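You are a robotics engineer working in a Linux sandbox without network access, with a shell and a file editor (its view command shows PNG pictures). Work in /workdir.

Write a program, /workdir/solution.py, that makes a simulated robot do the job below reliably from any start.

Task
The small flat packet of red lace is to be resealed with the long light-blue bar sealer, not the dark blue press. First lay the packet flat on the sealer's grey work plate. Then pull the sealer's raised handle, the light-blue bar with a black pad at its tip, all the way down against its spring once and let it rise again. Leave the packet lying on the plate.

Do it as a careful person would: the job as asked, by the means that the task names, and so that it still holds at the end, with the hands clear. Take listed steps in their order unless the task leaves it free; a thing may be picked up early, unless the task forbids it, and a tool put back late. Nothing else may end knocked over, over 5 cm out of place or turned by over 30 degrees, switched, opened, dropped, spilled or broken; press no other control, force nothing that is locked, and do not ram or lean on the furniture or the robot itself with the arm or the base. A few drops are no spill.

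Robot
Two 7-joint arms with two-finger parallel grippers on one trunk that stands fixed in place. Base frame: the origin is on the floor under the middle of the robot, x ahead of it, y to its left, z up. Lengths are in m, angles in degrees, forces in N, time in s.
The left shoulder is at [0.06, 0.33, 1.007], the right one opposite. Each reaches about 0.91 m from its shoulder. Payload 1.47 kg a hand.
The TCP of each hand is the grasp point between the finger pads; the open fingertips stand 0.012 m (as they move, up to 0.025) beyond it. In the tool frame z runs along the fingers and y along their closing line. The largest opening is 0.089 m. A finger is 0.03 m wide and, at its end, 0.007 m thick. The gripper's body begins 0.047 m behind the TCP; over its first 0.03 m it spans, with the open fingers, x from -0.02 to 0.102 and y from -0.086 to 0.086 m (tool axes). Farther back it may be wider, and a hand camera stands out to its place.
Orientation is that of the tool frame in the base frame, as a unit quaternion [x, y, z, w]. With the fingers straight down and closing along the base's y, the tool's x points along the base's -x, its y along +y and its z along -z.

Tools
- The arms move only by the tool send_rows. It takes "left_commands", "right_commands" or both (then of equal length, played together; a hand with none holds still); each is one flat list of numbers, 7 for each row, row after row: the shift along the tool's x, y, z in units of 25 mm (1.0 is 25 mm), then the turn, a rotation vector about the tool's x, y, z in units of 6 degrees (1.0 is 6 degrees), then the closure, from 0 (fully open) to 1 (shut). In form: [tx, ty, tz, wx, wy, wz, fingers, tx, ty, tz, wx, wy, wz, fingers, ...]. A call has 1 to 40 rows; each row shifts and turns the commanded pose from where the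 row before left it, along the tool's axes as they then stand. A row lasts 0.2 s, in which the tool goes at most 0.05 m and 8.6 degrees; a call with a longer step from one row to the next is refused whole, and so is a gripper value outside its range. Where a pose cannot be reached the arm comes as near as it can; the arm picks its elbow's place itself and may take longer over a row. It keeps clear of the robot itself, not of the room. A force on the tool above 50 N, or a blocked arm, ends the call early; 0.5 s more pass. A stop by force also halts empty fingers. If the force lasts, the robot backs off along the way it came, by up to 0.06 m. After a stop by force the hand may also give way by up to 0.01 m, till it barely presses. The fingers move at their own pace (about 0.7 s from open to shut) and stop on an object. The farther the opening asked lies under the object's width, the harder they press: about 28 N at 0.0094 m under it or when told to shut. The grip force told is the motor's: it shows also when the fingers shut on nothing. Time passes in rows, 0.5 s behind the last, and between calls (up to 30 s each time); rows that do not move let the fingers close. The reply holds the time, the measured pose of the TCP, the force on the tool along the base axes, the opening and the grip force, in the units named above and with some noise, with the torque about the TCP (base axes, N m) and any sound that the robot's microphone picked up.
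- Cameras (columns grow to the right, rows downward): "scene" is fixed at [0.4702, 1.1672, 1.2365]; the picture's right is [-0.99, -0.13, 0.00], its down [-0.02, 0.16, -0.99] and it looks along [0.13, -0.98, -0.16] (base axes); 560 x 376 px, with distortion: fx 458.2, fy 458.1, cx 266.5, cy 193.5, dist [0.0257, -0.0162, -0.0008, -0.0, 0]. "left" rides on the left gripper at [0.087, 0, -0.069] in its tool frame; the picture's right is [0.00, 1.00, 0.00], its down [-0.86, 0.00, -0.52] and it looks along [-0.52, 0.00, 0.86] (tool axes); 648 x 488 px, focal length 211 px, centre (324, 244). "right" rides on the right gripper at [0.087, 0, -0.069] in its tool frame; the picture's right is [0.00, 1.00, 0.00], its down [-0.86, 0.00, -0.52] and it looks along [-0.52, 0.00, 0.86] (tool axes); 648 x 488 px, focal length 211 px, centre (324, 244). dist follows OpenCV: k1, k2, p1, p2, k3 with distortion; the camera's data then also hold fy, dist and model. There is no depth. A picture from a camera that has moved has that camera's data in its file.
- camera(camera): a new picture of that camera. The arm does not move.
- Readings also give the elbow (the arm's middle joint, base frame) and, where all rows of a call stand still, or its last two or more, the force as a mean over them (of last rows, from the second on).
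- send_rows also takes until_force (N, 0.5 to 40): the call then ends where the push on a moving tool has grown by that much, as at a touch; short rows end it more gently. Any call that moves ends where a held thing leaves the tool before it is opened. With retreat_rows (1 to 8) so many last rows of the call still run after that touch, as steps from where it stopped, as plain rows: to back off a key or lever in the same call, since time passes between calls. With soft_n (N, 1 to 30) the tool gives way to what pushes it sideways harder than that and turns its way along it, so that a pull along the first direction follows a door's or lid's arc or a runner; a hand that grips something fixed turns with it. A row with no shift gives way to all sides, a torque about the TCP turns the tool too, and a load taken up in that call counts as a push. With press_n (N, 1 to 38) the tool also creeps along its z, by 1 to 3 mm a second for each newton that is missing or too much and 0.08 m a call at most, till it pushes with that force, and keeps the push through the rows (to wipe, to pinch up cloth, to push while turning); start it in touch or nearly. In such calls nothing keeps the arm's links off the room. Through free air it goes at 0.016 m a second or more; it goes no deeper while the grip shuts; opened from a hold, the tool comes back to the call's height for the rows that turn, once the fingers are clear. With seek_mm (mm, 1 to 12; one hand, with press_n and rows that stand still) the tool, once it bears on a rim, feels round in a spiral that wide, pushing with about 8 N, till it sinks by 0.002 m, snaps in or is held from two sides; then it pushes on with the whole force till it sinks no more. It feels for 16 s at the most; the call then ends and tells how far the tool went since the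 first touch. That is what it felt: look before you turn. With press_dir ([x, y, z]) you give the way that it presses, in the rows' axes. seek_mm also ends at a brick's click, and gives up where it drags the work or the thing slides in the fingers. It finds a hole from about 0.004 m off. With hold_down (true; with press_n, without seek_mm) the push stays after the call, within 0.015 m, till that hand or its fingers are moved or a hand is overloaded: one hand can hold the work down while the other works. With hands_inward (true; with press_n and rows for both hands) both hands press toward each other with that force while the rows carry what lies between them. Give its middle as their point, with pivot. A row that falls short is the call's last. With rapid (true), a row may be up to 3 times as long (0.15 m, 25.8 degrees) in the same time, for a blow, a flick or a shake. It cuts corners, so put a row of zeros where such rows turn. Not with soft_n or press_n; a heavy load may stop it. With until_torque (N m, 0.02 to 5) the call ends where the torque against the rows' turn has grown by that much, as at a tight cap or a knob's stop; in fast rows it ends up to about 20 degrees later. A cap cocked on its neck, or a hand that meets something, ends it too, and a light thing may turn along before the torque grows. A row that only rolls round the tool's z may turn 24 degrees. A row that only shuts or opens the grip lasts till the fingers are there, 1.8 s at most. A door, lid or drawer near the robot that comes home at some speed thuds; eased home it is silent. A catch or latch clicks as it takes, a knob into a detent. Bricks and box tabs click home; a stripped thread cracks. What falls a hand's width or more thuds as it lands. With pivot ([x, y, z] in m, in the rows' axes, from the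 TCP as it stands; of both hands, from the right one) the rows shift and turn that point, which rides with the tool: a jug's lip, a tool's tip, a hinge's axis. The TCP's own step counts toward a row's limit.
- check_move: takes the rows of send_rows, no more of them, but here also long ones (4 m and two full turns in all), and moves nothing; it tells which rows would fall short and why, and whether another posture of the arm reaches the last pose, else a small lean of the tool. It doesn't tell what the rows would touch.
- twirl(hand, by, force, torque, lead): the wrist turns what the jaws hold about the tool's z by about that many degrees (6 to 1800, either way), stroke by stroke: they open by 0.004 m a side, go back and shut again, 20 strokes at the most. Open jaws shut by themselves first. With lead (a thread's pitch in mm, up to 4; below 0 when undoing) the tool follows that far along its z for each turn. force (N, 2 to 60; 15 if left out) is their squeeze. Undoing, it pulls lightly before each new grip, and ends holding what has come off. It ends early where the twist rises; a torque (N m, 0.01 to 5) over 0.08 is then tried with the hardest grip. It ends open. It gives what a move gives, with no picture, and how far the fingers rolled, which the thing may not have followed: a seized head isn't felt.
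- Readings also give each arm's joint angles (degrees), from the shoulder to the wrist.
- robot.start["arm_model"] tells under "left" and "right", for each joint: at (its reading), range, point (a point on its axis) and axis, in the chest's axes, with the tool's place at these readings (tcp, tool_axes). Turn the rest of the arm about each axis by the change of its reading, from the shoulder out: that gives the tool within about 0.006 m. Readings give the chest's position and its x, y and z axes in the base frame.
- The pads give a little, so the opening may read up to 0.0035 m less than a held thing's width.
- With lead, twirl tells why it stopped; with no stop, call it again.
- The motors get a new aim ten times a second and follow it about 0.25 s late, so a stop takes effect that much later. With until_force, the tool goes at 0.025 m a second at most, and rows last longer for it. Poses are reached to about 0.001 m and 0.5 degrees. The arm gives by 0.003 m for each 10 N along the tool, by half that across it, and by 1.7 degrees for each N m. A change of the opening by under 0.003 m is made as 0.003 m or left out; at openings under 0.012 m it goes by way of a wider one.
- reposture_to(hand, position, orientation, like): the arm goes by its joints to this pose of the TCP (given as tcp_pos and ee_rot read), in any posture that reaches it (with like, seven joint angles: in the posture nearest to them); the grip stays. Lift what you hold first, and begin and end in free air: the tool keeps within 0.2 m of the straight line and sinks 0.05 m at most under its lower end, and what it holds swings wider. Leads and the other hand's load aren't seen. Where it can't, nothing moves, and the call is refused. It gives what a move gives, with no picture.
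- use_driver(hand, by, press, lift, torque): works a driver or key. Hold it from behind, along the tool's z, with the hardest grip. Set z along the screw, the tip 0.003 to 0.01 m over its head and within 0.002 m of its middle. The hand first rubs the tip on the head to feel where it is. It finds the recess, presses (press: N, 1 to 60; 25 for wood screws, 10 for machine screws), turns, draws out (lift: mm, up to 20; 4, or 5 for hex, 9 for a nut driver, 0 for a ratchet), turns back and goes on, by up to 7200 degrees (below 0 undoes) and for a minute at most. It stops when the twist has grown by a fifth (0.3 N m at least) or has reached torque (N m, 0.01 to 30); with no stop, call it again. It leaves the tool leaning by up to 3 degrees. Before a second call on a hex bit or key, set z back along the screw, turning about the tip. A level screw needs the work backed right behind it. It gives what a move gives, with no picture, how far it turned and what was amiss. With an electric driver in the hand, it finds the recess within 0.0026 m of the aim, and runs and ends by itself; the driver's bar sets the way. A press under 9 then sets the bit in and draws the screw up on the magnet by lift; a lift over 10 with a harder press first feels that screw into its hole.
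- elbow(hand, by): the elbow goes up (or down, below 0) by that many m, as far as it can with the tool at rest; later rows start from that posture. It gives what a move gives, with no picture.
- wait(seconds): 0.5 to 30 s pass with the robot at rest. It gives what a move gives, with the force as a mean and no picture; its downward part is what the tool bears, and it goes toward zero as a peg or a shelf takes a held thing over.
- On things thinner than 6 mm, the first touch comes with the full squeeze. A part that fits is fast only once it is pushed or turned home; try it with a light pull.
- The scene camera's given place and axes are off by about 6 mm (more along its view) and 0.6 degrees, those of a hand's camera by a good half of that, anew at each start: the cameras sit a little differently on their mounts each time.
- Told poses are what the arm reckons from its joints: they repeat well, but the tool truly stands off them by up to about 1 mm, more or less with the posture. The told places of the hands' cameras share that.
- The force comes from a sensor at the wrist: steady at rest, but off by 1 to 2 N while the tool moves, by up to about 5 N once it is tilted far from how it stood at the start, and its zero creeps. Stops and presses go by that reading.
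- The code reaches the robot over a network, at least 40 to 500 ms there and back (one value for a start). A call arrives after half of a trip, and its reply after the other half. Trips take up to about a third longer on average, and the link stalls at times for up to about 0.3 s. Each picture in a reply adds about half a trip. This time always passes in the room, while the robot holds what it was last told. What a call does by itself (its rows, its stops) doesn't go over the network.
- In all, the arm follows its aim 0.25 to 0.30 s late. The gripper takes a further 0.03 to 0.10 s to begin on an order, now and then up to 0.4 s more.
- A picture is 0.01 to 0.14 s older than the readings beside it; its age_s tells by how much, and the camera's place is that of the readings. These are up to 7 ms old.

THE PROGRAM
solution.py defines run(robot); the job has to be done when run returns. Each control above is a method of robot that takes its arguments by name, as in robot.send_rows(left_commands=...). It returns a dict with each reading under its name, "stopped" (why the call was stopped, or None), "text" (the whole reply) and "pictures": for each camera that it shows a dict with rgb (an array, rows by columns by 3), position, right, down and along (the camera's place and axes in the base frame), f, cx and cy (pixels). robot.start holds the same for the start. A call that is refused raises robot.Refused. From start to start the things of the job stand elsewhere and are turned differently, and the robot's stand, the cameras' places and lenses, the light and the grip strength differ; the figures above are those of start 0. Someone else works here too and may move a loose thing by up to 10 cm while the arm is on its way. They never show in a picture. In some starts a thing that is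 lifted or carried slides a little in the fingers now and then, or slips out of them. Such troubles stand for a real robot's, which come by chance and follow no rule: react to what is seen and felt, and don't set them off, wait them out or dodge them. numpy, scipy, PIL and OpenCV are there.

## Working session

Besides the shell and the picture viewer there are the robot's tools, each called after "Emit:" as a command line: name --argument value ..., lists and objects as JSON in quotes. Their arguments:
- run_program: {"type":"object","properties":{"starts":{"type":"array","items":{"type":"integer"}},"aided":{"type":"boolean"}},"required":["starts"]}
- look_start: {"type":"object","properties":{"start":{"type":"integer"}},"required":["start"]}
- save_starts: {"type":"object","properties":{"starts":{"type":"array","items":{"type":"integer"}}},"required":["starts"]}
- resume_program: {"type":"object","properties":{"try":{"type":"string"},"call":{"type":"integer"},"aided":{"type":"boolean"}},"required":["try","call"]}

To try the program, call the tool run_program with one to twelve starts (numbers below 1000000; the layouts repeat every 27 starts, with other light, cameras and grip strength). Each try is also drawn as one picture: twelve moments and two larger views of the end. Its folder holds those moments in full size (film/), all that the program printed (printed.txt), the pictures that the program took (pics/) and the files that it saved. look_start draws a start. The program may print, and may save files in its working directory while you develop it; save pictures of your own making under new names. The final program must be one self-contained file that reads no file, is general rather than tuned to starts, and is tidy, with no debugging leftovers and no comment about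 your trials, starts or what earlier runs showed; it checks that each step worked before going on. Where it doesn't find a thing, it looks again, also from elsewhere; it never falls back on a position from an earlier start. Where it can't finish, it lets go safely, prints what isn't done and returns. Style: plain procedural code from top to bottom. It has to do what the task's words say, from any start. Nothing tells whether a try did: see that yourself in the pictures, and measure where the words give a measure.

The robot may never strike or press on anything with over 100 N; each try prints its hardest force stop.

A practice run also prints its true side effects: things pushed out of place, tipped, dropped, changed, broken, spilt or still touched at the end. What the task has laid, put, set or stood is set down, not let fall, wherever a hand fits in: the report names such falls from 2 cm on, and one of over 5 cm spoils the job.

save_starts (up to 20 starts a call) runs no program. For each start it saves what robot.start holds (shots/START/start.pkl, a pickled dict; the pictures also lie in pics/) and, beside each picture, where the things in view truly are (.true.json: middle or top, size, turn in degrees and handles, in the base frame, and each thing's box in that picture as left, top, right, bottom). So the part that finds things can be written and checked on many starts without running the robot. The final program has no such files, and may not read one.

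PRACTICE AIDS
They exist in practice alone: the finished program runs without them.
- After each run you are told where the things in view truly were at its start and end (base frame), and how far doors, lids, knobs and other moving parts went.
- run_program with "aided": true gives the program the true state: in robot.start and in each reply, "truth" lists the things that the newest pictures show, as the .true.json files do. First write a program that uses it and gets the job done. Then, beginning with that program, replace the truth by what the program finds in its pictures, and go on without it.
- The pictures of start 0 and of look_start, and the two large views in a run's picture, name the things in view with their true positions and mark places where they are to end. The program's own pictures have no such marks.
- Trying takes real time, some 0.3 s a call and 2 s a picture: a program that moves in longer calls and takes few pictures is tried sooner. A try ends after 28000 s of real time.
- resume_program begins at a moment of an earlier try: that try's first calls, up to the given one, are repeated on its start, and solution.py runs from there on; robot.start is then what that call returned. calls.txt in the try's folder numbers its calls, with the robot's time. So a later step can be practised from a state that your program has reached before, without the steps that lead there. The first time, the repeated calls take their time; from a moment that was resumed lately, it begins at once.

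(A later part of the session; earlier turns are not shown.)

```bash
for _n in ('travel','in_reach','pull_handle','handle_is_up','carry'): _wrap(_n,lambda r,*a:r)
class _Robot:
    def __init__(s,r): s._r=r;s.start=r.start;s.Refused=r.Refused;_truth(r.start)
    def __getattr__(s,n):
        f=getattr(s._r,n)
        def g(**k):
            r=f(**k);_truth(r)
            if n=='check_move' and 'short' in r['text']: print('   check:',r['text'][:200])
            if 'left_tcp_pos' in r and n!='check_move':
                b=_S.get('T',{}).get('impulse sealer bar',{}).get('now')
                print('t %.1f %s n=%d %s p %s F %s w %.4f g %.0f q %s'%(r['t'],n,len(k.get('left_commands',[]))//7,[x for x in k if 'force' in x or x=='press_n'] or '',r['left_tcp_pos'],r['left_ft_force'],r['left_width'],r['left_gripper_force'],[int(x) for x in r['left_joint angles']]),('bar %s'%b if b else ''),('STOP '+r['stopped'][:110]) if r['stopped'] else '',[l for l in r['text'].split('\n') if 'sound' in l or 'heard' in l] or '')
            return r
        return g
_run=run
def run(robot):
    import sys,io,contextlib
    with open('log.txt','w') as f, contextlib.redirect_stdout(f):
        _run(_Robot(robot))
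    L=open('log.txt').read().split('\n');print('\n'.join(L[-3:]))
E
cat sol.py dbg.txt > solution.py
cat > t9.py <<'E'
import sol,pickle,numpy as np,time
from sol import *
from tab2 import truth,frame
E=[]
for s in range(67):
    st=pickle.load(open(f'shots/{s}/start.pkl','rb'));job=SimpleNamespace(reply=st);p=st['pictures']['left']
    t=time.time()
    job.mount_error=find_mount_error([p],hand_pose(job),st['left_width']);job.gains=find_colour_gains([p])
    v=make_view(job,p,hand_pose(job),st['left_width']);job.sealer=find_sealer([v])
    T=truth(s);o,y=frame(T);F=flat_pose(*o,np.degrees(y))
    if job.sealer is None: print(s,'no sealer');continue
    k=find_packet(job,v);pr=find_press([v],job.sealer);tk=T['lace pack']
    e=np.r_[into(F,job.sealer[0])[:2]*1000,yaw_of(job.sealer)-np.degrees(y)];E.append(e)
    print(s,np.round(job.mount_error*1000,1),np.round(e,1),'press',pr and (np.round((into(F,pr[0])[:2]+[0,.415])*1000),round(yaw_of(pr)-np.degrees(y))),'pk',k and (np.round((k[0]-tk['centre'])[:2]*1000),round(wrapped(yaw_of(k)-tk['yaw']-90,180))),'%.1fs'%(time.time()-t))
print(np.mean(E,0),np.std(E,0))
E
python3 t9.py
```

```text
0 [ 1.8 -2.3 -6. ] [-3.2  4.7 -1.6] press None pk (array([ 0., -1.]), 2) 0.1s
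1 [4.  3.  0.2] [-6.7 -0.4 -0.4] press None pk (array([-3.,  1.]), 3) 0.2s
2 [-2.8 -4.2  4.5] [-3.2 -0.1 -1.8] press None pk (array([-4., -1.]), -3) 0.1s
3 [ 1.8  6.5 -7. ] [-3.1  5.3 -2.2] press None pk (array([-4.,  1.]), -1) 0.1s
4 [-5.9 -0.5 -2. ] [-2.4 -0.1 -0.8] press None pk (array([-1., -2.]), 0) 0.1s
5 [-1.2 -1.9  0.2] [-2.7 -0.3 -1.5] press None pk (array([-2., -0.]), 1) 0.1s
6 [4.4 1.1 0. ] [-3.7  4.3 -1.5] press None pk (array([-1.,  3.]), 2) 0.2s
7 [3.4 0.8 7.8] [-3.9  3.5  1.2] press None pk (array([-1.,  0.]), 1) 0.1s
8 [-2.6 -3.3  4.5] [-5.  -0.5 -1. ] press None pk (array([ 0., -2.]), 0) 0.1s
9 [ 0.4 -0.9 -3.5] [-2.5 -1.3 -2.1] press None pk (array([-0., -0.]), -1) 0.1s
10 [ 1.9  0.9 -1. ] [-3.5  2.3 -2.9] press None pk (array([-9., -1.]), -2) 0.1s
11 [-0.5 -1.  -0.5] [-7.6  0.9 -1.2] press None pk (array([-6., -1.]), 1) 0.1s
12 [-1.  -2.4 -4. ] [-4.   8.4 -2.7] press None pk None 0.1s
13 [-0.8 -3.1 -9.3] [ 2.4  3.3 -1.2] press None pk (array([ 3., -2.]), 1) 0.1s
14 [-2.9 -0.9  4.5] [-4.   1.7  0.7] press (array([8., 4.]), -3) pk (array([0., 3.]), 3) 0.1s
15 [ 1.  -2.8 -2.5] [-2.3  2.  -0.3] press (array([ 9., -2.]), -5) pk (array([ 2., -1.]), 0) 0.1s
16 [3.3 2.  0. ] [-1.5  0.3 -1.9] press None pk (array([-2.,  1.]), 2) 0.1s
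17 [-4.2  0.4  6. ] [ 2.3  1.4 -1.2] press None pk (array([ 2., -0.]), 0) 0.1s
18 [ 1.4 -2.1  6.8] [-1.2 -1.6 -1.8] press None pk (array([-2.,  1.]), -1) 0.2s
19 [-0.2 -1.9 -8.2] [ 7.9  7.1 -2.9] press None pk (array([2., 2.]), -2) 0.1s
20 no sealer
21 [-2.   0.5  3. ] [ 5.7  0.4 -0.9] press None pk (array([ 8., -0.]), -5) 0.1s
22 [0.1 2.3 0. ] [-4.2 -0.5 -1.1] press (array([1., 1.]), -3) pk (array([-0.,  2.]), 1) 0.1s
23 [ 0.2 -0.5  4. ] [1.  8.4 0.1] press None pk (array([5., 9.]), 3) 0.2s
24 [ 1.4 -1.  -0.2] [-2.  -1.8  0. ] press (array([ 5., -4.]), -2) pk (array([ 1., -3.]), 0) 0.1s
25 [-2.3 -0.2  3. ] [-5.9 -4.4 -0.6] press None pk (array([-3., -4.]), 2) 0.2s
26 [0.8 2.6 4. ] [ 0.9  0.4 -0.3] press None pk (array([3., 2.]), -1) 0.1s
27 [-1.2  0.2 -5. ] [ 3.6  2.9 -0.5] press None pk (array([1., 1.]), 3) 0.1s
28 [ 2.9 -1.   3.3] [ 1.9  1.2 -1.6] press None pk (array([ 0., -3.]), 0) 0.1s
29 [ 0.1 -3.   1. ] [-3.5 -3.9 -0.8] press (array([ 1., -2.]), -4) pk (array([-5., -0.]), 0) 0.1s
30 [-1.8 -0.2  0.2] [-2.4  0.4 -1.2] press None pk (array([-5., -3.]), -1) 0.1s
31 [ 0.6  0.  -5. ] [-2.9  0.4 -1.3] press None pk (array([-0., -1.]), 0) 0.1s
32 [5.1 1.5 3. ] [ 3.7 -0.1 -0.7] press (array([ 3., -2.]), 5) pk (array([ 3., -0.]), 0) 0.1s
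33 [ -1.5  -3.6 -11. ] [-1.2 -2.9  0.3] press None pk (array([-1., -2.]), 0) 0.1s
34 [ 1. -2. -5.] [-0.9 -0.8 -0.1] press None pk None 0.1s
35 no sealer
36 [ 1.9  1.  -8.8] [-2.8  0.2 -0.1] press None pk (array([-0.,  2.]), 0) 0.1s
37 [-0.2 -0.9 -5.5] [-5.4  6.5 -4.4] press None pk (array([-4.,  3.]), -1) 0.1s
38 [ 0.6  1.  -0.2] [ 0.1  3.8 -1.9] press (array([ 4., -1.]), -10) pk (array([-1.,  0.]), -1) 0.2s
39 [ 1.8 -2.3 -0.5] [-1.5 -1.  -0.4] press None pk None 0.1s
40 [-2.  2.  4.] [-8.4  1.  -0.7] press None pk (array([-8.,  3.]), -1) 0.1s
41 [-4.4 -5.4 -1.2] [-2.4  5.5 -2. ] press None pk (array([-2., -0.]), -3) 0.1s
42 [-1.6 -3.   4. ] [-1.4 -0.2 -1.2] press None pk (array([-0.,  1.]), 1) 0.1s
43 [-0.4 -3.5  2. ] [-1.4 -1.6 -0.3] press (array([ 6., -3.]), -3) pk (array([ 0., -2.]), 0) 0.1s
44 [ 0.1 -1.5  3.3] [ 0.1 -2.2 -1. ] press None pk (array([-0., -1.]), 3) 0.1s
45 [  1.9   5.  -19.5] [ 4.   4.6 -1.5] press None pk (array([-0.,  2.]), 0) 0.2s
46 [ 1.4  0.  -3.5] [-6.8  0.1  0.9] press None pk None 0.1s
47 no sealer
48 [-1.8  2.4  0.8] [ 4.2  5.  -2.2] press None pk (array([5., 3.]), 0) 0.1s
49 [4.  2.5 0. ] [ 8.5  6.1 -0.8] press (array([12.,  2.]), 1) pk (array([5., 4.]), 0) 0.1s
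50 [ 1.2 -0.8  0.5] [-4.8 -1.8 -1.4] press None pk (array([-4.,  4.]), 0) 0.2s
51 [-2.  -1.7 -2.8] [ 7.8  0.2 -1.7] press None pk (array([ 4., -2.]), 0) 0.1s
52 [ 0.4  1.2 -0.8] [-1.6  4.  -0.9] press None pk (array([-2.,  5.]), -3) 0.1s
53 [-2.1  0.  -1.5] [-0.5  5.2 -0.7] press None pk (array([1., 4.]), 0) 0.1s
54 [-1.  -2.3  5.8] [-5.  -0.6 -2.1] press None pk (array([-2.,  3.]), -2) 0.1s
55 no sealer
56 [ 0.   1.  -2.5] [-4.4  3.4 -1.1] press (array([3., 4.]), -4) pk (array([-4.,  3.]), 3) 0.1s
57 [ 0.9 -2.1 -0.5] [ 4.   6.5 -2. ] press None pk (array([3., 2.]), 0) 0.1s
58 [6.1 3.8 0. ] [ 2.7  4.6 -0.8] press (array([6., 5.]), 3) pk (array([4., 6.]), 0) 0.1s
59 [0.2 1.5 2.5] [ 2.  -2.8 -1.7] press (array([ 3., -4.]), -2) pk (array([ 2., -1.]), 3) 0.2s
60 [ 2.4 -1.   2.5] [-4.1  0.9 -0.3] press None pk (array([-3.,  3.]), 0) 0.1s
61 [-1.6 -2.8  3. ] [-1.8  6.7 -0.9] press None pk (array([-1.,  1.]), 0) 0.1s
62 [ 0.1 -1.9 -4. ] [ 6.3  2.2 -1.9] press None pk (array([7., 1.]), 5) 0.1s
63 [0.6 0.6 1.2] [-3.3 -0.  -0.5] press (array([6., 1.]), -6) pk (array([-2.,  1.]), 3) 0.1s
64 [ 0.6 -0.5 -1. ] [-8.6 -2.   0.3] press None pk (array([-7., -2.]), 3) 0.1s
65 [ 0.1  3.1 -5.2] [-3.2  3.9 -0.9] press None pk (array([1., 2.]), -1) 0.1s
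66 [ 0.4  0.2 -3.5] [-2.2  3.1 -1.1] press None pk None 0.1s
[-1.33943707  1.6161374  -1.09059325] [3.90670802 3.04339575 0.94806497]
```

```bash
cd /workdir && ls && cat sol.py
```

```text
base.txt
dbg.txt
geo.py
m.py
mont.py
per.py
pics
runs
shots
sol.py
solution.py
start0
t1.py
t2.py
t3.py
t4.py
t5.py
t6.py
t7.py
t8.py
t9.py
tab.py
tab2.py
view
"""Lays the packet of lace on the bar sealer's work plate, then works the sealer's handle once.

The left arm does the job, guided by its own camera. A pose is a pair (place, axes) in the base
frame. A box is (x0, x1, y0, y1, z0, z1). The frames of the sealer and the press have x pointing
to their backs, y to the left and z up from the floor.
"""
from itertools import product
from types import SimpleNamespace

import cv2
import numpy as np
from scipy.spatial.transform import Rotation

X, Y, Z = np.eye(3)

# Heights of the bench and of the sealer's work plate.
BENCH, PLATE = 0.86, 0.92

# The sealer. The bar and its pad are given from the hinge, with the bar lying shut.
WORK_PLATE = (-0.095, 0.025, -0.11, 0.11, BENCH, PLATE)
SEALER_BASE = (0.026, 0.104, -0.172, 0.145, BENCH, 0.917)
HOT_STRIP = (0.06, 0.07, -0.11, 0.11, 0.917, 0.919)
HINGE_BLOCK = (0.026, 0.104, -0.173, -0.13, 0.917, 0.961)
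TIMER_DIAL = (0.004, 0.026, -0.161, -0.139, 0.889, 0.911)
HINGE = np.array([0.065, -0.135, 0.94])
BAR = (-0.014, 0.014, 0.0, 0.268, -0.014, 0.008)
PAD = (-0.018, 0.018, 0.224, 0.285, 0.008, 0.0265)
PAD_TOP = np.array([0.0, 0.254, 0.0265])
BAR_RAISED = 18.0
# The wall behind the sealer, the shelf over it and the shelf's brackets.
WALL = [(0.275, 0.5, -1, 1, BENCH, 2), (0.06, 0.5, -1, 1, 1.37, 2), (0.16, 0.5, -1, 1, 1.25, 2)]

# The press.
PRESS_BASE = (-0.055, 0.163, -0.066, 0.066, BENCH, 0.876)
PRESS_CONTROL = (0.035, 0.12, -0.135, -0.07, BENCH, 0.94)
PRESS_ANVIL = (-0.028, 0.054, -0.044, 0.044, 0.876, 0.901)
PRESS_COLUMN = (0.066, 0.138, -0.02, 0.02, 0.876, 1.08)
PRESS_DIE = (-0.014, 0.034, -0.034, 0.034, 0.955, 0.985)
PRESS_FOIL = (-0.012, 0.035, 0.04, 0.08, 0.961, 0.999)
PRESS_HEAD = (-0.01, 0.08, -0.02, 0.02, 1.0, 1.062)
PRESS_METAL = [(-0.02, 0.1, 0.02, 0.068, 0.972, 0.988), (-0.002, 0.11, -0.027, 0.027, 1.06, 1.15),
               (-0.015, 0.08, -0.016, 0.016, 1.15, 1.35)]

# The packet and the red lace in it, from the middle of its underside, x along its length.
PACKET = (-0.052, 0.052, -0.032, 0.032, 0.0, 0.011)
LACE = (-0.032, 0.032, -0.0285, 0.0285, 0.002, 0.010)

# The hand behind its fingers, in the tool frame: body, camera, camera arm and plug.
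HAND = [(-0.025, 0.025, -0.057, 0.057, -0.08, -0.047), (-0.038, 0.038, -0.055, 0.055, -0.15, -0.08),
        (0.066, 0.104, -0.018, 0.018, -0.1, -0.063), (0.035, 0.07, -0.008, 0.008, -0.13, -0.09),
        (-0.056, -0.03, -0.015, 0.015, -0.128, -0.082)]
SHOULDER = np.array([0.06, 0.33, 1.007])

# Openings of the fingers: widest, around the packet, holding it, shut.
WIDE, AROUND, HOLD, SHUT = 0.089, 0.079, 0.052, 0.0
# Room round the hand: the least that is accepted, and what is plenty.
LEAST_ROOM, AMPLE_ROOM = 0.009, 0.022


class CannotFinish(Exception):
    """Ends the job early; its text says why."""


# ---------------------------------------------------------------- geometry

def turn(axis, degrees):
    return cv2.Rodrigues(np.asarray(axis, float) * np.radians(degrees))[0]


def corners(box):
    return np.array(list(product(box[0:2], box[2:4], box[4:6])), float)


def flat_pose(x, y, yaw, z=0.0):
    return np.array([x, y, z]), turn(Z, yaw)


def out_of(pose, points):
    """Points given in the frame of the pose, in the base frame."""
    return np.asarray(points) @ pose[1].T + pose[0]


def into(pose, points):
    """Points given in the base frame, in the frame of the pose."""
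    return (np.asarray(points) - pose[0]) @ pose[1]


def shifted(pose, by):
    return pose[0] + by, pose[1]


def yaw_of(pose):
    return np.degrees(np.arctan2(pose[1][1, 0], pose[1][0, 0]))


def wrapped(degrees, period=360):
    return (degrees + period / 2) % period - period / 2


def hand_axes(yaw, lean=0.0, roll=0.0):
    """Fingers down and the camera toward yaw; the wrist leans back by lean and left by roll."""
    return turn(Z, yaw) @ turn(X, -roll) @ np.diag([1.0, -1.0, -1.0]) @ turn(Y, lean)


def bar_pose(sealer, angle):
    return out_of(sealer, HINGE), sealer[1] @ turn(X, angle)


def fingertip(width):
    """How far the fingertips stand beyond the TCP; the fingers swing on links."""
    return np.sqrt(0.055 ** 2 - (width / 2 - 0.009) ** 2) - 0.030


def finger_boxes(width):
    half, tip = width / 2, fingertip(width)
    parts = [(0.015, half, half + 0.0075, tip - 0.047, tip),
             (0.010, half, half + 0.0135, tip - 0.047, tip - 0.012),
             (0.015, half, half + 0.028, tip - 0.055, tip - 0.04),
             (0.015, 0.02, half + 0.042, tip - 0.08, tip - 0.055)]
    return [(-x, x, s * y0, s * y1, z0, z1) for x, y0, y1, z0, z1 in parts for s in (1, -1)]


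def lowest_tip(axes):
    """From the TCP to where the shut fingertips touch something level."""
    tips = corners((-0.015, 0.015, -0.007, 0.007, fingertip(SHUT), fingertip(SHUT))) @ axes.T
    return tips[tips[:, 2] < tips[:, 2].min() + 0.001].mean(axis=0)


def steps_along(start, way, step, swing):
    """The poses from start through those of the way, at most step and swing apart."""
    poses = []
    for place, axes in way:
        shift, spin = place - start[0], Rotation.from_matrix(start[1].T @ axes).as_rotvec()
        count = max(np.linalg.norm(shift) / step, np.degrees(np.linalg.norm(spin)) / swing, 1)
        for part in np.linspace(0, 1, int(np.ceil(count)) + 1)[1:]:
            poses.append((start[0] + part * shift, start[1] @ cv2.Rodrigues(part * spin)[0]))
        start = place, axes
    return poses


# ---------------------------------------------------------------- seeing

def ramp(values, low, high):
    return np.clip((values - low) / (high - low), 0, 1)


def pixels(view, points):
    seen = into(view.camera, points)
    return seen[:, :2] / np.maximum(seen[:, 2:], 0.01) * view.focal + view.centre


def on_level(view, spots, z):
    """Where the rays through these pixels meet the height z."""
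    rays = np.c_[(spots - view.centre) / view.focal, np.ones(len(spots))] @ view.camera[1].T
    return view.camera[0] + rays * (z - view.camera[0][2]) / np.minimum(rays[:, 2:], -0.05)


def paint(view, solids):
    """The outline of the solids (pose, box, 1 or 0) in the view; later ones cover earlier ones."""
    canvas = np.zeros(view.shape, np.uint8)
    for pose, box, value in solids:
        outline = cv2.convexHull(np.int32(np.round(16 * pixels(view, out_of(pose, corners(box))))))
        cv2.fillConvexPoly(canvas, outline, value, cv2.LINE_8, 4)
    return canvas


def overlap(view, colour, solids):
    """Pixels of the outline that have the colour (+1), less those that do not (-1)."""
    mask = paint(view, solids)
    return cv2.mean(colour, mask)[0] * cv2.countNonZero(mask)


def agreement(view, colour, solids):
    """The share of the visible outline that has the colour; 0 if most of it is hidden."""
    inside = colour[paint(view, solids) > 0]
    seen = np.count_nonzero(inside)
    return np.count_nonzero(inside > 0) / seen if seen > max(0.5 * len(inside), 50) else 0.0


def climb(score, guess, steps, rounds=5):
    """Improves the guess by ever smaller steps; gives it back with its score."""
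    guess, steps = np.array(guess, float), np.diag(steps)
    best = score(guess)
    for _ in range(rounds):
        before = None
        while before != best:
            before = best
            for step in (*steps, *-steps):
                while (value := score(guess + step)) > best:
                    guess, best = guess + step, value
        steps = steps / 2
    return guess, best


def plain_view(picture, mount_error):
    axes = np.c_[picture["right"], picture["down"], picture["along"]]
    return SimpleNamespace(camera=(picture["position"] + axes @ mount_error, axes),
                           shape=picture["rgb"].shape[:2], focal=picture["f"],
                           centre=np.array([picture["cx"], picture["cy"]]) - 0.5)


def find_mount_error(pictures, hand, width):
    """How far the camera sits off its told place, from the open fingers in its pictures.

    The hand's pose is that of the last picture.
    """
    fingers = [(hand, box, 1) for box in finger_boxes(width)[:4]]
    light = np.max([cv2.GaussianBlur(np.float32(p["rgb"].max(axis=2)), (0, 0), 0.7) for p in pictures], axis=0)
    told = plain_view(pictures[-1], np.zeros(3))
    black = np.percentile(light[paint(told, fingers) > 0], 35)
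    dark = np.float32(1 - 2 * ramp(light, 1.3 * black, 2.7 * black))
    dark[int(pixels(told, out_of(hand, [[0.015, 0, -0.023]]))[0, 1]):] = 0
    return climb(lambda error: overlap(plain_view(pictures[-1], error), dark, fingers),
                 np.zeros(3), [0.002, 0.002, 0.004])[0]


def find_colour_gains(pictures):
    """Gains for red, green and blue that take out the colour cast, judged by the bench's wood."""
    rgb = np.concatenate([cv2.blur(p["rgb"], (5, 5)).reshape(-1, 3) for p in pictures]) + 1.0
    red, blue = rgb[:, 0] / rgb[:, 1], rgb[:, 2] / rgb[:, 1]
    wood = (red > 1.05) & (red < 1.35) & (blue > 0.58) & (blue < 0.82) & (rgb[:, 1] > 60)
    if wood.mean() < 0.02:
        return np.ones(3, np.float32)
    return np.float32([1.19 / np.median(red[wood]), 1, 0.71 / np.median(blue[wood])])


def make_view(job, picture, hand, width):
    """A picture as colour maps: 1 for the colour, -1 for others, 0 where the hand is in the way."""
    view = plain_view(picture, job.mount_error)
    free = np.float32(1 - cv2.dilate(paint(view, [(hand, box, 1) for box in finger_boxes(width)]), np.ones((5, 5))))
    free[int(pixels(view, out_of(hand, [[0.022, 0, -0.047]]))[0, 1]):] = 0
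    view.rgb = cv2.GaussianBlur(np.float32(picture["rgb"]), (0, 0), 0.7) * job.gains + 4
    red, blue = view.rgb[..., 0] / view.rgb[..., 1], view.rgb[..., 2] / view.rgb[..., 1]
    view.blue = free * (2 * ramp(red, 1.05, 0.75) * ramp(blue, 0.85, 1.05) - 1)
    view.navy = free * (2 * ramp(blue, 0.95, 1.2) * ramp(red, 0.72, 0.8) * ramp(red, 1.2, 1.1) - 1)
    view.red = free * (2 * ramp(red, 1.35, 1.95) * ramp(blue, 0.7, 0.8) - 1)
    return view


def look(job):
    picture = job.robot.camera(camera="left")["pictures"]["left"]
    return make_view(job, picture, hand_pose(job), job.reply["left_width"])


def patches(colour, least):
    """The pixels of each connected patch of the colour, largest first."""
    mask = cv2.morphologyEx(np.uint8(colour > 0), cv2.MORPH_OPEN, np.ones((3, 3)))
    _, labels, stats, _ = cv2.connectedComponentsWithStats(mask)
    order = 1 + np.argsort(-stats[1:, cv2.CC_STAT_AREA])
    return [np.argwhere(labels == i)[:, ::-1] for i in order if stats[i, cv2.CC_STAT_AREA] >= least]


def sealer_solids(pose, angle=BAR_RAISED):
    bar = bar_pose(pose, angle)
    return [(pose, SEALER_BASE, 1), (pose, HOT_STRIP, 0), (pose, WORK_PLATE, 0), (pose, TIMER_DIAL, 0),
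            (pose, HINGE_BLOCK, 1), (bar, BAR, 1), (bar, PAD, 0)]


def press_solids(pose):
    return [(pose, PRESS_BASE, 1), (pose, PRESS_CONTROL, 1), (pose, PRESS_ANVIL, 0), (pose, PRESS_COLUMN, 1),
            (pose, PRESS_DIE, 0), (pose, PRESS_FOIL, 0), (pose, PRESS_HEAD, 1)]


def fit_appliance(views, colour, solids, guesses):
    """The pose at which the solids best cover the colour in the views, or None if none does."""
    def score(x):
        return sum(overlap(view, getattr(view, colour), solids(flat_pose(*x))) for view in views)

    if not guesses:
        return None
    rough = max((climb(score, guess, [0.02, 0.02, 6], 2) for guess in guesses), key=lambda fit: fit[1])[0]
    pose = flat_pose(*climb(score, rough, [0.006, 0.006, 2], 4)[0])
    return pose if agreement(views[-1], getattr(views[-1], colour), solids(pose)) > 0.7 else None


def find_sealer(views):
    guesses = []
    for spots in patches(views[-1].blue, 400)[:2]:
        points = on_level(views[-1], spots, 0.94)[:, :2]
        along = np.linalg.eigh(np.cov(points.T))[1][:, 1]
        for side in (90, -90):
            yaw = np.degrees(np.arctan2(along[1], along[0])) + side
            guesses.append([*(points.mean(axis=0) - (turn(Z, yaw) @ [0.065, -0.03, 0])[:2]), yaw])
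    return fit_appliance(views, "blue", sealer_solids, guesses)


def find_press(views, sealer):
    guesses = []
    for spots in patches(views[-1].navy, 400)[:3]:
        for z in (0.88, 0.98):
            middle = np.median(on_level(views[-1], spots, z), axis=0) - sealer[1] @ [0.06, 0, 0]
            guesses.append([*middle[:2], yaw_of(sealer)])
    return fit_appliance(views, "navy", press_solids, guesses)


def pale_ends(view, pose):
    """How much of the packet's paler end stands out from the lace as white, from 0 to 1."""
    def colours(xs):
        spots = np.int32(np.round(pixels(view, out_of(pose, list(product(xs, np.linspace(-0.022, 0.022, 9), [0.002]))))))
        return view.rgb[spots[:, 1].clip(0, view.shape[0] - 1), spots[:, 0].clip(0, view.shape[1] - 1)]

    lace = np.median(colours([-0.015, 0.015])[:, 1])
    ends = [colours([side * 0.042, side * 0.047]) for side in (1, -1)]
    return max(np.mean((end[:, 1] > 1.8 * lace) & (end[:, 2] > 0.82 * end[:, 1])) for end in ends)


def fit_lace(view, spots, z):
    """The pose of a packet lying at height z that best explains a red patch, and how well it does."""
    colour = -np.abs(view.red)
    near = np.zeros(view.shape, np.uint8)
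    near[spots[:, 1], spots[:, 0]] = 1
    near = cv2.dilate(near, np.ones((5, 5))) > 0
    colour[near] = view.red[near]
    (x, y), _, yaw = cv2.minAreaRect(np.float32(on_level(view, spots, z + 0.008)[:, :2]))
    fits = [climb(lambda p: overlap(view, colour, [(flat_pose(*p, z), LACE, 1)]), [x, y, yaw + side], [0.004, 0.004, 4])
            for side in (0, 90)]
    fits = [(flat_pose(*p, z), score / colour[colour > 0].sum()) for p, score in fits]
    return max(fits, key=lambda fit: fit[1] + 0.05 * pale_ends(view, fit[0]))


def over_plate(job, point):
    x, y, _ = into(job.sealer, point)
    return WORK_PLATE[0] < x < SEALER_BASE[1] and WORK_PLATE[2] < y < WORK_PLATE[3]


def find_packet(job, view):
    """The pose of the packet lying flat on the bench or the plate, or None."""
    best, least = None, 0.8
    for spots, z in product(patches(view.red, 120)[:8], (BENCH, PLATE)):
        points = on_level(view, spots, z + 0.008)
        area = cv2.contourArea(cv2.convexHull(np.float32(points[:, :2])))
        if 0.0015 < area < 0.006 and (z == BENCH or over_plate(job, points.mean(axis=0))):
            pose, fit = fit_lace(view, spots, z)
            if fit > least and pale_ends(view, pose) > 0.5:
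                best, least = pose, fit
    return best


# ---------------------------------------------------------------- moving

def hand_pose(job, hand="left"):
    return np.array(job.reply[hand + "_tcp_pos"]), Rotation.from_quat(job.reply[hand + "_ee_rot"]).as_matrix()


def rows_through(start, poses, width):
    rows = []
    for place, axes in poses:
        spin = Rotation.from_matrix(start[1].T @ axes).as_rotvec(degrees=True)
< truncated lines 374-462 >
...empty hand to the goal through free air; says whether it is there."""
    way, clear = route(job, goal)
    if clear < LEAST_ROOM / 2 or not move(job, way, job.width, step=0.025 if clear >= AMPLE_ROOM else 0.012):
        return False
    arrived = np.linalg.norm(hand_pose(job)[0] - goal[0]) < 0.006
    if not arrived:
        job.aim = hand_pose(job)
    return arrived


def choose(job, options, room_of):
    """The best plan among (cost, plan) that has room and is in reach; a plan is a list of poses."""
    rated = []
    for cost, plan in sorted(options, key=lambda option: option[0]):
        if within_span(plan):
            clear = room_of(plan)
            if clear >= LEAST_ROOM:
                rated.append((cost + 5000 * max(AMPLE_ROOM - clear, 0), plan))
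            if sum(rating <= cost for rating, _ in rated) >= 6:
                break
    for _, plan in sorted(rated, key=lambda option: option[0])[:15]:
        way, clear = route(job, plan[0])
        if clear >= LEAST_ROOM / 2 and in_reach(job, way + plan[1:]):
            return plan
    return None


# ---------------------------------------------------------------- finding the appliances

def lookout(job, x, y, z, lean=30):
    """A pose for looking down, at a place in the sealer's frame."""
    return out_of(job.sealer, [x, y, z]), hand_axes(yaw_of(job.sealer), lean)


def make_ready(job):
    """Takes the right hand out of the way, turns the left camera ahead and calibrates it."""
    robot = job.robot
    first, first_hand = job.reply["pictures"]["left"], hand_pose(job)
    right = hand_pose(job, "right")
    if right[0][1] > -0.28:
        aside = steps_along(right, [(np.array([min(right[0][0], 0.3), -0.3, max(right[0][2], 1.22)]), right[1])], 0.03, 8)
        job.reply = robot.send_rows(right_commands=rows_through(right, aside, WIDE))
    home = np.array([0.31, 0.36, 1.2]), hand_axes(0, 25)
    job.reply = robot.reposture_to(hand="left", position=list(home[0]), like=[0, -60, 0, 130, 0, 80, 0],
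                                   orientation=list(Rotation.from_matrix(home[1]).as_quat()))
    job.aim = hand_pose(job)
    move(job, [home], WIDE)
    picture, width = robot.camera(camera="left")["pictures"]["left"], job.reply["left_width"]
    job.mount_error = find_mount_error([first, picture], hand_pose(job), width)
    job.gains = find_colour_gains([first, picture])
    return make_view(job, first, first_hand, width), make_view(job, picture, hand_pose(job), width)


def find_appliances(job, first_view, view):
    """Finds the sealer and the press. Views from opposite sides cancel the camera's tilt error."""
    job.sealer = find_sealer([view, first_view])
    for y, yaw in ((0.36, 0), (0.55, 20), (0.2, -20), (0.6, 50)):
        if job.sealer is None:
            move(job, [(np.array([0.33, y, 1.2]), hand_axes(yaw, 45))], WIDE)
            job.sealer = find_sealer([look(job)])
    if job.sealer is None:
        raise CannotFinish("the light-blue sealer is nowhere to be seen")
    job.obstacles = list_obstacles(job.sealer, None)
    for y, z in ((-0.21, 1.16), (-0.17, 1.22), (-0.24, 1.12)):
        if travel(job, lookout(job, -0.13, y, z)):
            view = look(job)
            job.sealer = find_sealer([first_view, view]) or job.sealer
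            job.press = find_press([first_view, view], job.sealer)
            if job.press is not None:
                job.obstacles = list_obstacles(job.sealer, job.press)
                return view
    raise CannotFinish("the press, which the arm has to keep clear of, is nowhere to be seen")


# ---------------------------------------------------------------- laying the packet

def search_packet(job):
    """Looks for the packet from here, then from other places."""
    packet = find_packet(job, look(job))
    for spot in ((-0.13, -0.21, 1.16), (-0.13, -0.04, 1.14), (-0.17, -0.2, 1.1, 10), (0.04, -0.24, 1.1),
                 (-0.15, 0.08, 1.16, 15), (-0.15, -0.36, 1.14, 15)):
        if packet is None and travel(job, lookout(job, *spot)):
            set_fingers(job, WIDE)
            packet = find_packet(job, look(job))
    if packet is None:
        raise CannotFinish("the packet is nowhere to be seen")
    return packet


def lies_on_plate(job, packet):
    low, high = (pick(into(job.sealer, out_of(packet, corners(PACKET))), axis=0) for pick in (np.min, np.max))
    return (abs(packet[0][2] - PLATE) < 0.002 and low[0] > WORK_PLATE[0] - 0.002 and high[0] < WORK_PLATE[1] + 0.015
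            and low[1] > WORK_PLATE[2] and high[1] < WORK_PLATE[3])


def open_spot(job):
    """The middle of the bare bench in front of the gap between the sealer and the press."""
    gap = (out_of(job.sealer, [0, SEALER_BASE[2], BENCH]) + out_of(job.press, [0, PRESS_BASE[3], BENCH])) / 2
    return gap + job.sealer[1] @ [-0.11, 0.012, 0]


def holding_pose(middle, yaw, lean):
    """The hand holding a packet by its long sides, the fingertips just over its underside."""
    axes = hand_axes(yaw, lean)
    tip = axes @ [0, 0, fingertip(2 * PACKET[3] - 0.004)]
    return middle - tip + Z * (0.001 + 0.015 * np.sin(np.radians(lean))), axes


def plan_carry(job, packet):
    """Poses to take the packet to the plate: over it, holding it, lifted, ..., set down. Or None."""
    height, sealer_yaw = packet[0][2], yaw_of(job.sealer)
    lift = Z * (PLATE + 0.025 - height)
    options = []
    for side, lean, y, detour in product((0, 180), (0, 15, 30), (0.0, -0.02, -0.04), (False, True)):
        yaw = sealer_yaw + wrapped(yaw_of(packet) + side - sealer_yaw)
        if abs(yaw - sealer_yaw) < 140:
            hold = holding_pose(packet[0], yaw, lean)
            down = holding_pose(out_of(job.sealer, [-0.029, y, PLATE]), sealer_yaw, lean)
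            plan = [shifted(hold, Z * 0.05), hold, shifted(hold, lift)]
            if detour:
                plan.append(shifted(hold, (open_spot(job) - packet[0]) * [1, 1, 0] + lift))
            plan += [shifted(down, Z * 0.025), down]
            options.append((2 * lean + 0.2 * abs(yaw - sealer_yaw) - 200 * y + 10 * detour, plan))
    empty = hand_balls(finger_boxes(AROUND))

    def room_of(plan):
        held = hand_balls(finger_boxes(HOLD + 0.01))
        held = np.r_[held, np.c_[into(plan[1], out_of(packet, corners(PACKET))), np.zeros(8)]]
        return min(room(job, plan[:3], empty, height), room(job, plan[2:-1], held), room(job, plan[-2:], empty, PLATE))

    return choose(job, options, room_of)


def plan_slide(job, packet):
    """Poses for one fingertip stroke that slides the packet toward the open spot. Or None."""
    spot, start = into(job.sealer, open_spot(job)), into(job.sealer, packet[0])
    offsets = [np.zeros(3)] + [packet[1] @ [x, y, 0] for x, y in product((-0.02, 0, 0.02), (-0.017, 0, 0.017)) if x or y]
    options = []
    for lane in (-0.012, -0.027, 0.003):
        track = [start, [start[0] - 0.01, spot[1] + lane, BENCH], [spot[0] + 0.04, spot[1] + lane, BENCH], spot]
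        track = out_of(job.sealer, track if start[0] > spot[0] + 0.06 else [start, spot])
        lengths = np.r_[0, np.cumsum(np.linalg.norm(np.diff(track[:, :2], axis=0), axis=1))]
        marks = np.unique(np.minimum(lengths, 0.17))
        track = np.c_[np.interp(marks, lengths, track[:, 0]), np.interp(marks, lengths, track[:, 1]),
                      np.full(len(marks), packet[0][2] + PACKET[5])]
        for yaw, lean, roll, offset in product((0, -30, 30), (15, 0, 30, 45), (0, 10, 20, 30, -15, -30), offsets):
            axes = hand_axes(yaw_of(job.sealer) + yaw, lean, roll)
            stroke = [(point + offset - lowest_tip(axes), axes) for point in track]
            cost = 0.3 * abs(yaw) + 0.3 * abs(lean - 15) + 0.5 * abs(roll) + 700 * np.linalg.norm(offset)
            options.append((cost + 200 * abs(lane + 0.012), [shifted(stroke[0], Z * 0.045)] + stroke))
    balls = hand_balls(finger_boxes(SHUT))
    return choose(job, options, lambda plan: room(job, plan, balls, packet[0][2] + 0.02))


def look_closely(job, packet, over):
    """Goes over the packet and finds it again; gives its pose and how far that is from before."""
    if not travel(job, over):
        return None, np.inf
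    now = find_packet(job, look(job))
    if now is None:
        return None, np.inf
    return now, np.linalg.norm(now[0] - packet[0]) + 0.001 * abs(wrapped(yaw_of(now) - yaw_of(packet), 180))


def slide(job, plan):
    """Sets the shut fingertips on the packet and draws it along, slowly so that it follows."""
    if not feel(job, shifted(plan[1], -Z * 0.008)) or job.aim[0][2] > plan[1][0][2] + 0.006:
        move(job, [plan[0]], SHUT, step=0.012)
        return
    press = dict(press_n=6, press_dir=list(-plan[1][1][2]), hold_down=True)
    stroke = steps_along(plan[1], plan[2:], 0.0025, 8)
    last = plan[1]
    for first in range(0, len(stroke), 32):
        part = [last] * (3 if first else 8) + stroke[first:first + 32]
        job.reply = job.robot.send_rows(left_commands=rows_through(last, part, SHUT), **press)
        last = part[-1]
        if job.reply["stopped"] or np.hypot(*job.reply["left_ft_force"][:2]) > 9:
            break
    job.aim = hand_pose(job)
    move(job, [shifted(job.aim, Z * 0.055)], SHUT, step=0.012)
    job.aim = hand_pose(job)


def holding(job):
    return HOLD + 0.003 < job.reply["left_width"] < 0.07 and job.reply["left_gripper_force"] > 5


def set_down(job, pose):
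    """Lowers the hand until the packet rests, opens the fingers and lifts them clear."""
    feel(job, shifted(pose, -Z * 0.006))
    set_fingers(job, AROUND)
    move(job, [shifted(job.aim, Z * 0.05)], AROUND, step=0.012)


def carry(job, plan):
    """Takes the packet to the plate by the plan; says whether the fingers got down beside it."""
    if not move(job, [plan[0]], AROUND, step=0.01) or feel(job, plan[1]):
        move(job, [plan[0]], AROUND, step=0.012)
        return False
    set_fingers(job, HOLD)
    if holding(job) and move(job, plan[2:-1], HOLD, step=0.015) and holding(job):
        set_down(job, plan[-1])
    elif holding(job):
        set_down(job, (np.r_[job.aim[0][:2], plan[1][0][2]], job.aim[1]))
    else:
        set_fingers(job, AROUND)
        move(job, [(np.r_[job.aim[0][:2], plan[2][0][2] + 0.02], job.aim[1])], AROUND, step=0.012)
    return True


def lay_packet(job, packet):
    """Goes on until a look from above shows the packet flat on the plate."""
    close, hemmed_in = False, False
    for _ in range(24):
        packet = packet or search_packet(job)
        if lies_on_plate(job, packet):
            return
        to_carry = None if hemmed_in else plan_carry(job, packet)
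        plan = to_carry or plan_slide(job, packet)
        if plan is None:
            raise CannotFinish("the hand cannot get at the packet")
        width = AROUND if to_carry else SHUT
        if not close or job.width != width or np.linalg.norm(job.aim[0] - plan[0][0]) > 0.03:
            set_fingers(job, width)
            packet, change = look_closely(job, packet, plan[0])
            close = change < 0.025
            continue
        if to_carry:
            hemmed_in = not carry(job, plan)
            if not hemmed_in:
                travel(job, lookout(job, -0.13, -0.06, 1.12))
        else:
            travel(job, plan[0])
            slide(job, plan)
            hemmed_in = False
        packet, close = None, False
    raise CannotFinish("the packet would not come to lie on the plate")


# ---------------------------------------------------------------- working the handle

def on_pad(job, angle, axes):
    """The pose with the shut fingertips on the middle of the pad, the bar at this angle."""
    return out_of(bar_pose(job.sealer, angle), PAD_TOP) - lowest_tip(axes), axes


def bar_angle(job):
    """The angle of the bar as told by the fingertips on its pad."""
    place, axes = hand_pose(job)
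    rise = place[2] + lowest_tip(axes)[2] - HINGE[2]
    return np.degrees(np.arcsin(rise / np.linalg.norm(PAD_TOP)) - np.arctan2(PAD_TOP[2], PAD_TOP[1]))


def pull_handle(job):
    """Takes the handle down along its arc to the stop and lets it up; says whether it met the stop."""
    set_fingers(job, SHUT)
    for lean in (25, 35, 45):
        axes = hand_axes(yaw_of(job.sealer), lean)
        arc = [on_pad(job, angle, axes) for angle in (0, 6, 12, BAR_RAISED, BAR_RAISED + 9)]
        if within_span(arc) and in_reach(job, route(job, arc[-1])[0] + arc[::-1]) and travel(job, arc[-1]):
            break
    else:
        raise CannotFinish("the hand cannot get at the sealer's handle")
    move(job, [on_pad(job, BAR_RAISED + 1, axes)], SHUT, step=0.008)
    angle, stuck = bar_angle(job), 0
    for _ in range(30):
        # The arm gives under the spring, so each step is counted from where the hand truly is.
        step = 3.0 if angle > 4.5 and not stuck else 0.8
        free = move(job, [shifted(job.aim, on_pad(job, angle - step, axes)[0] - hand_pose(job)[0])], SHUT, step=0.005)
        before, angle = angle, bar_angle(job)
        stuck = stuck + 1 if before - angle < 0.25 * step else 0
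        if not free or stuck >= (2 if angle < 1 else 5) or angle < -3 or np.linalg.norm(job.reply["left_ft_force"]) > 46:
            break
    lowest = min(before, angle)
    move(job, [pose for pose in arc if pose[0][2] >= job.aim[0][2]], SHUT, step=0.008)
    return -2 < lowest < 1


def handle_is_up(job, view):
    angles = np.arange(0, BAR_RAISED + 4)
    scores = [overlap(view, view.blue, sealer_solids(job.sealer, angle)) for angle in angles]
    return angles[np.argmax(scores)] > BAR_RAISED - 4


def let_go(job):
    """Sets down whatever is held, opens the fingers and lifts the hand clear."""
    if job.aim is None:
        return
    if job.width == HOLD and holding(job):
        set_down(job, (np.r_[job.aim[0][:2], BENCH + 0.015], job.aim[1]))
    if job.obstacles is not None and travel(job, lookout(job, -0.13, -0.06, 1.12)):
        set_fingers(job, WIDE)


def run(robot):
    job = SimpleNamespace(robot=robot, reply=robot.start, aim=None, width=WIDE, obstacles=None)
    left_to_do = ["laying the packet on the plate", "pulling the handle down and letting it rise"]
    try:
        view = find_appliances(job, *make_ready(job))
        lay_packet(job, find_packet(job, view))
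        left_to_do.pop(0)
        if not pull_handle(job):
            raise CannotFinish("the handle was not felt to reach its stop")
        let_go(job)
        view = look(job)
        if not handle_is_up(job, view):
            raise CannotFinish("the handle has not risen again")
        left_to_do = ["leaving the packet on the plate"]
        lay_packet(job, find_packet(job, view))
        print("Done: the packet lies on the plate; the handle went down once and is up again.")
    except (CannotFinish, robot.Refused) as trouble:
        print(f"Not done: {' and '.join(left_to_do)} ({trouble}).")
        try:
            let_go(job)
        except robot.Refused as refusal:
            print(f"The hand could not be withdrawn ({refusal}).")
```

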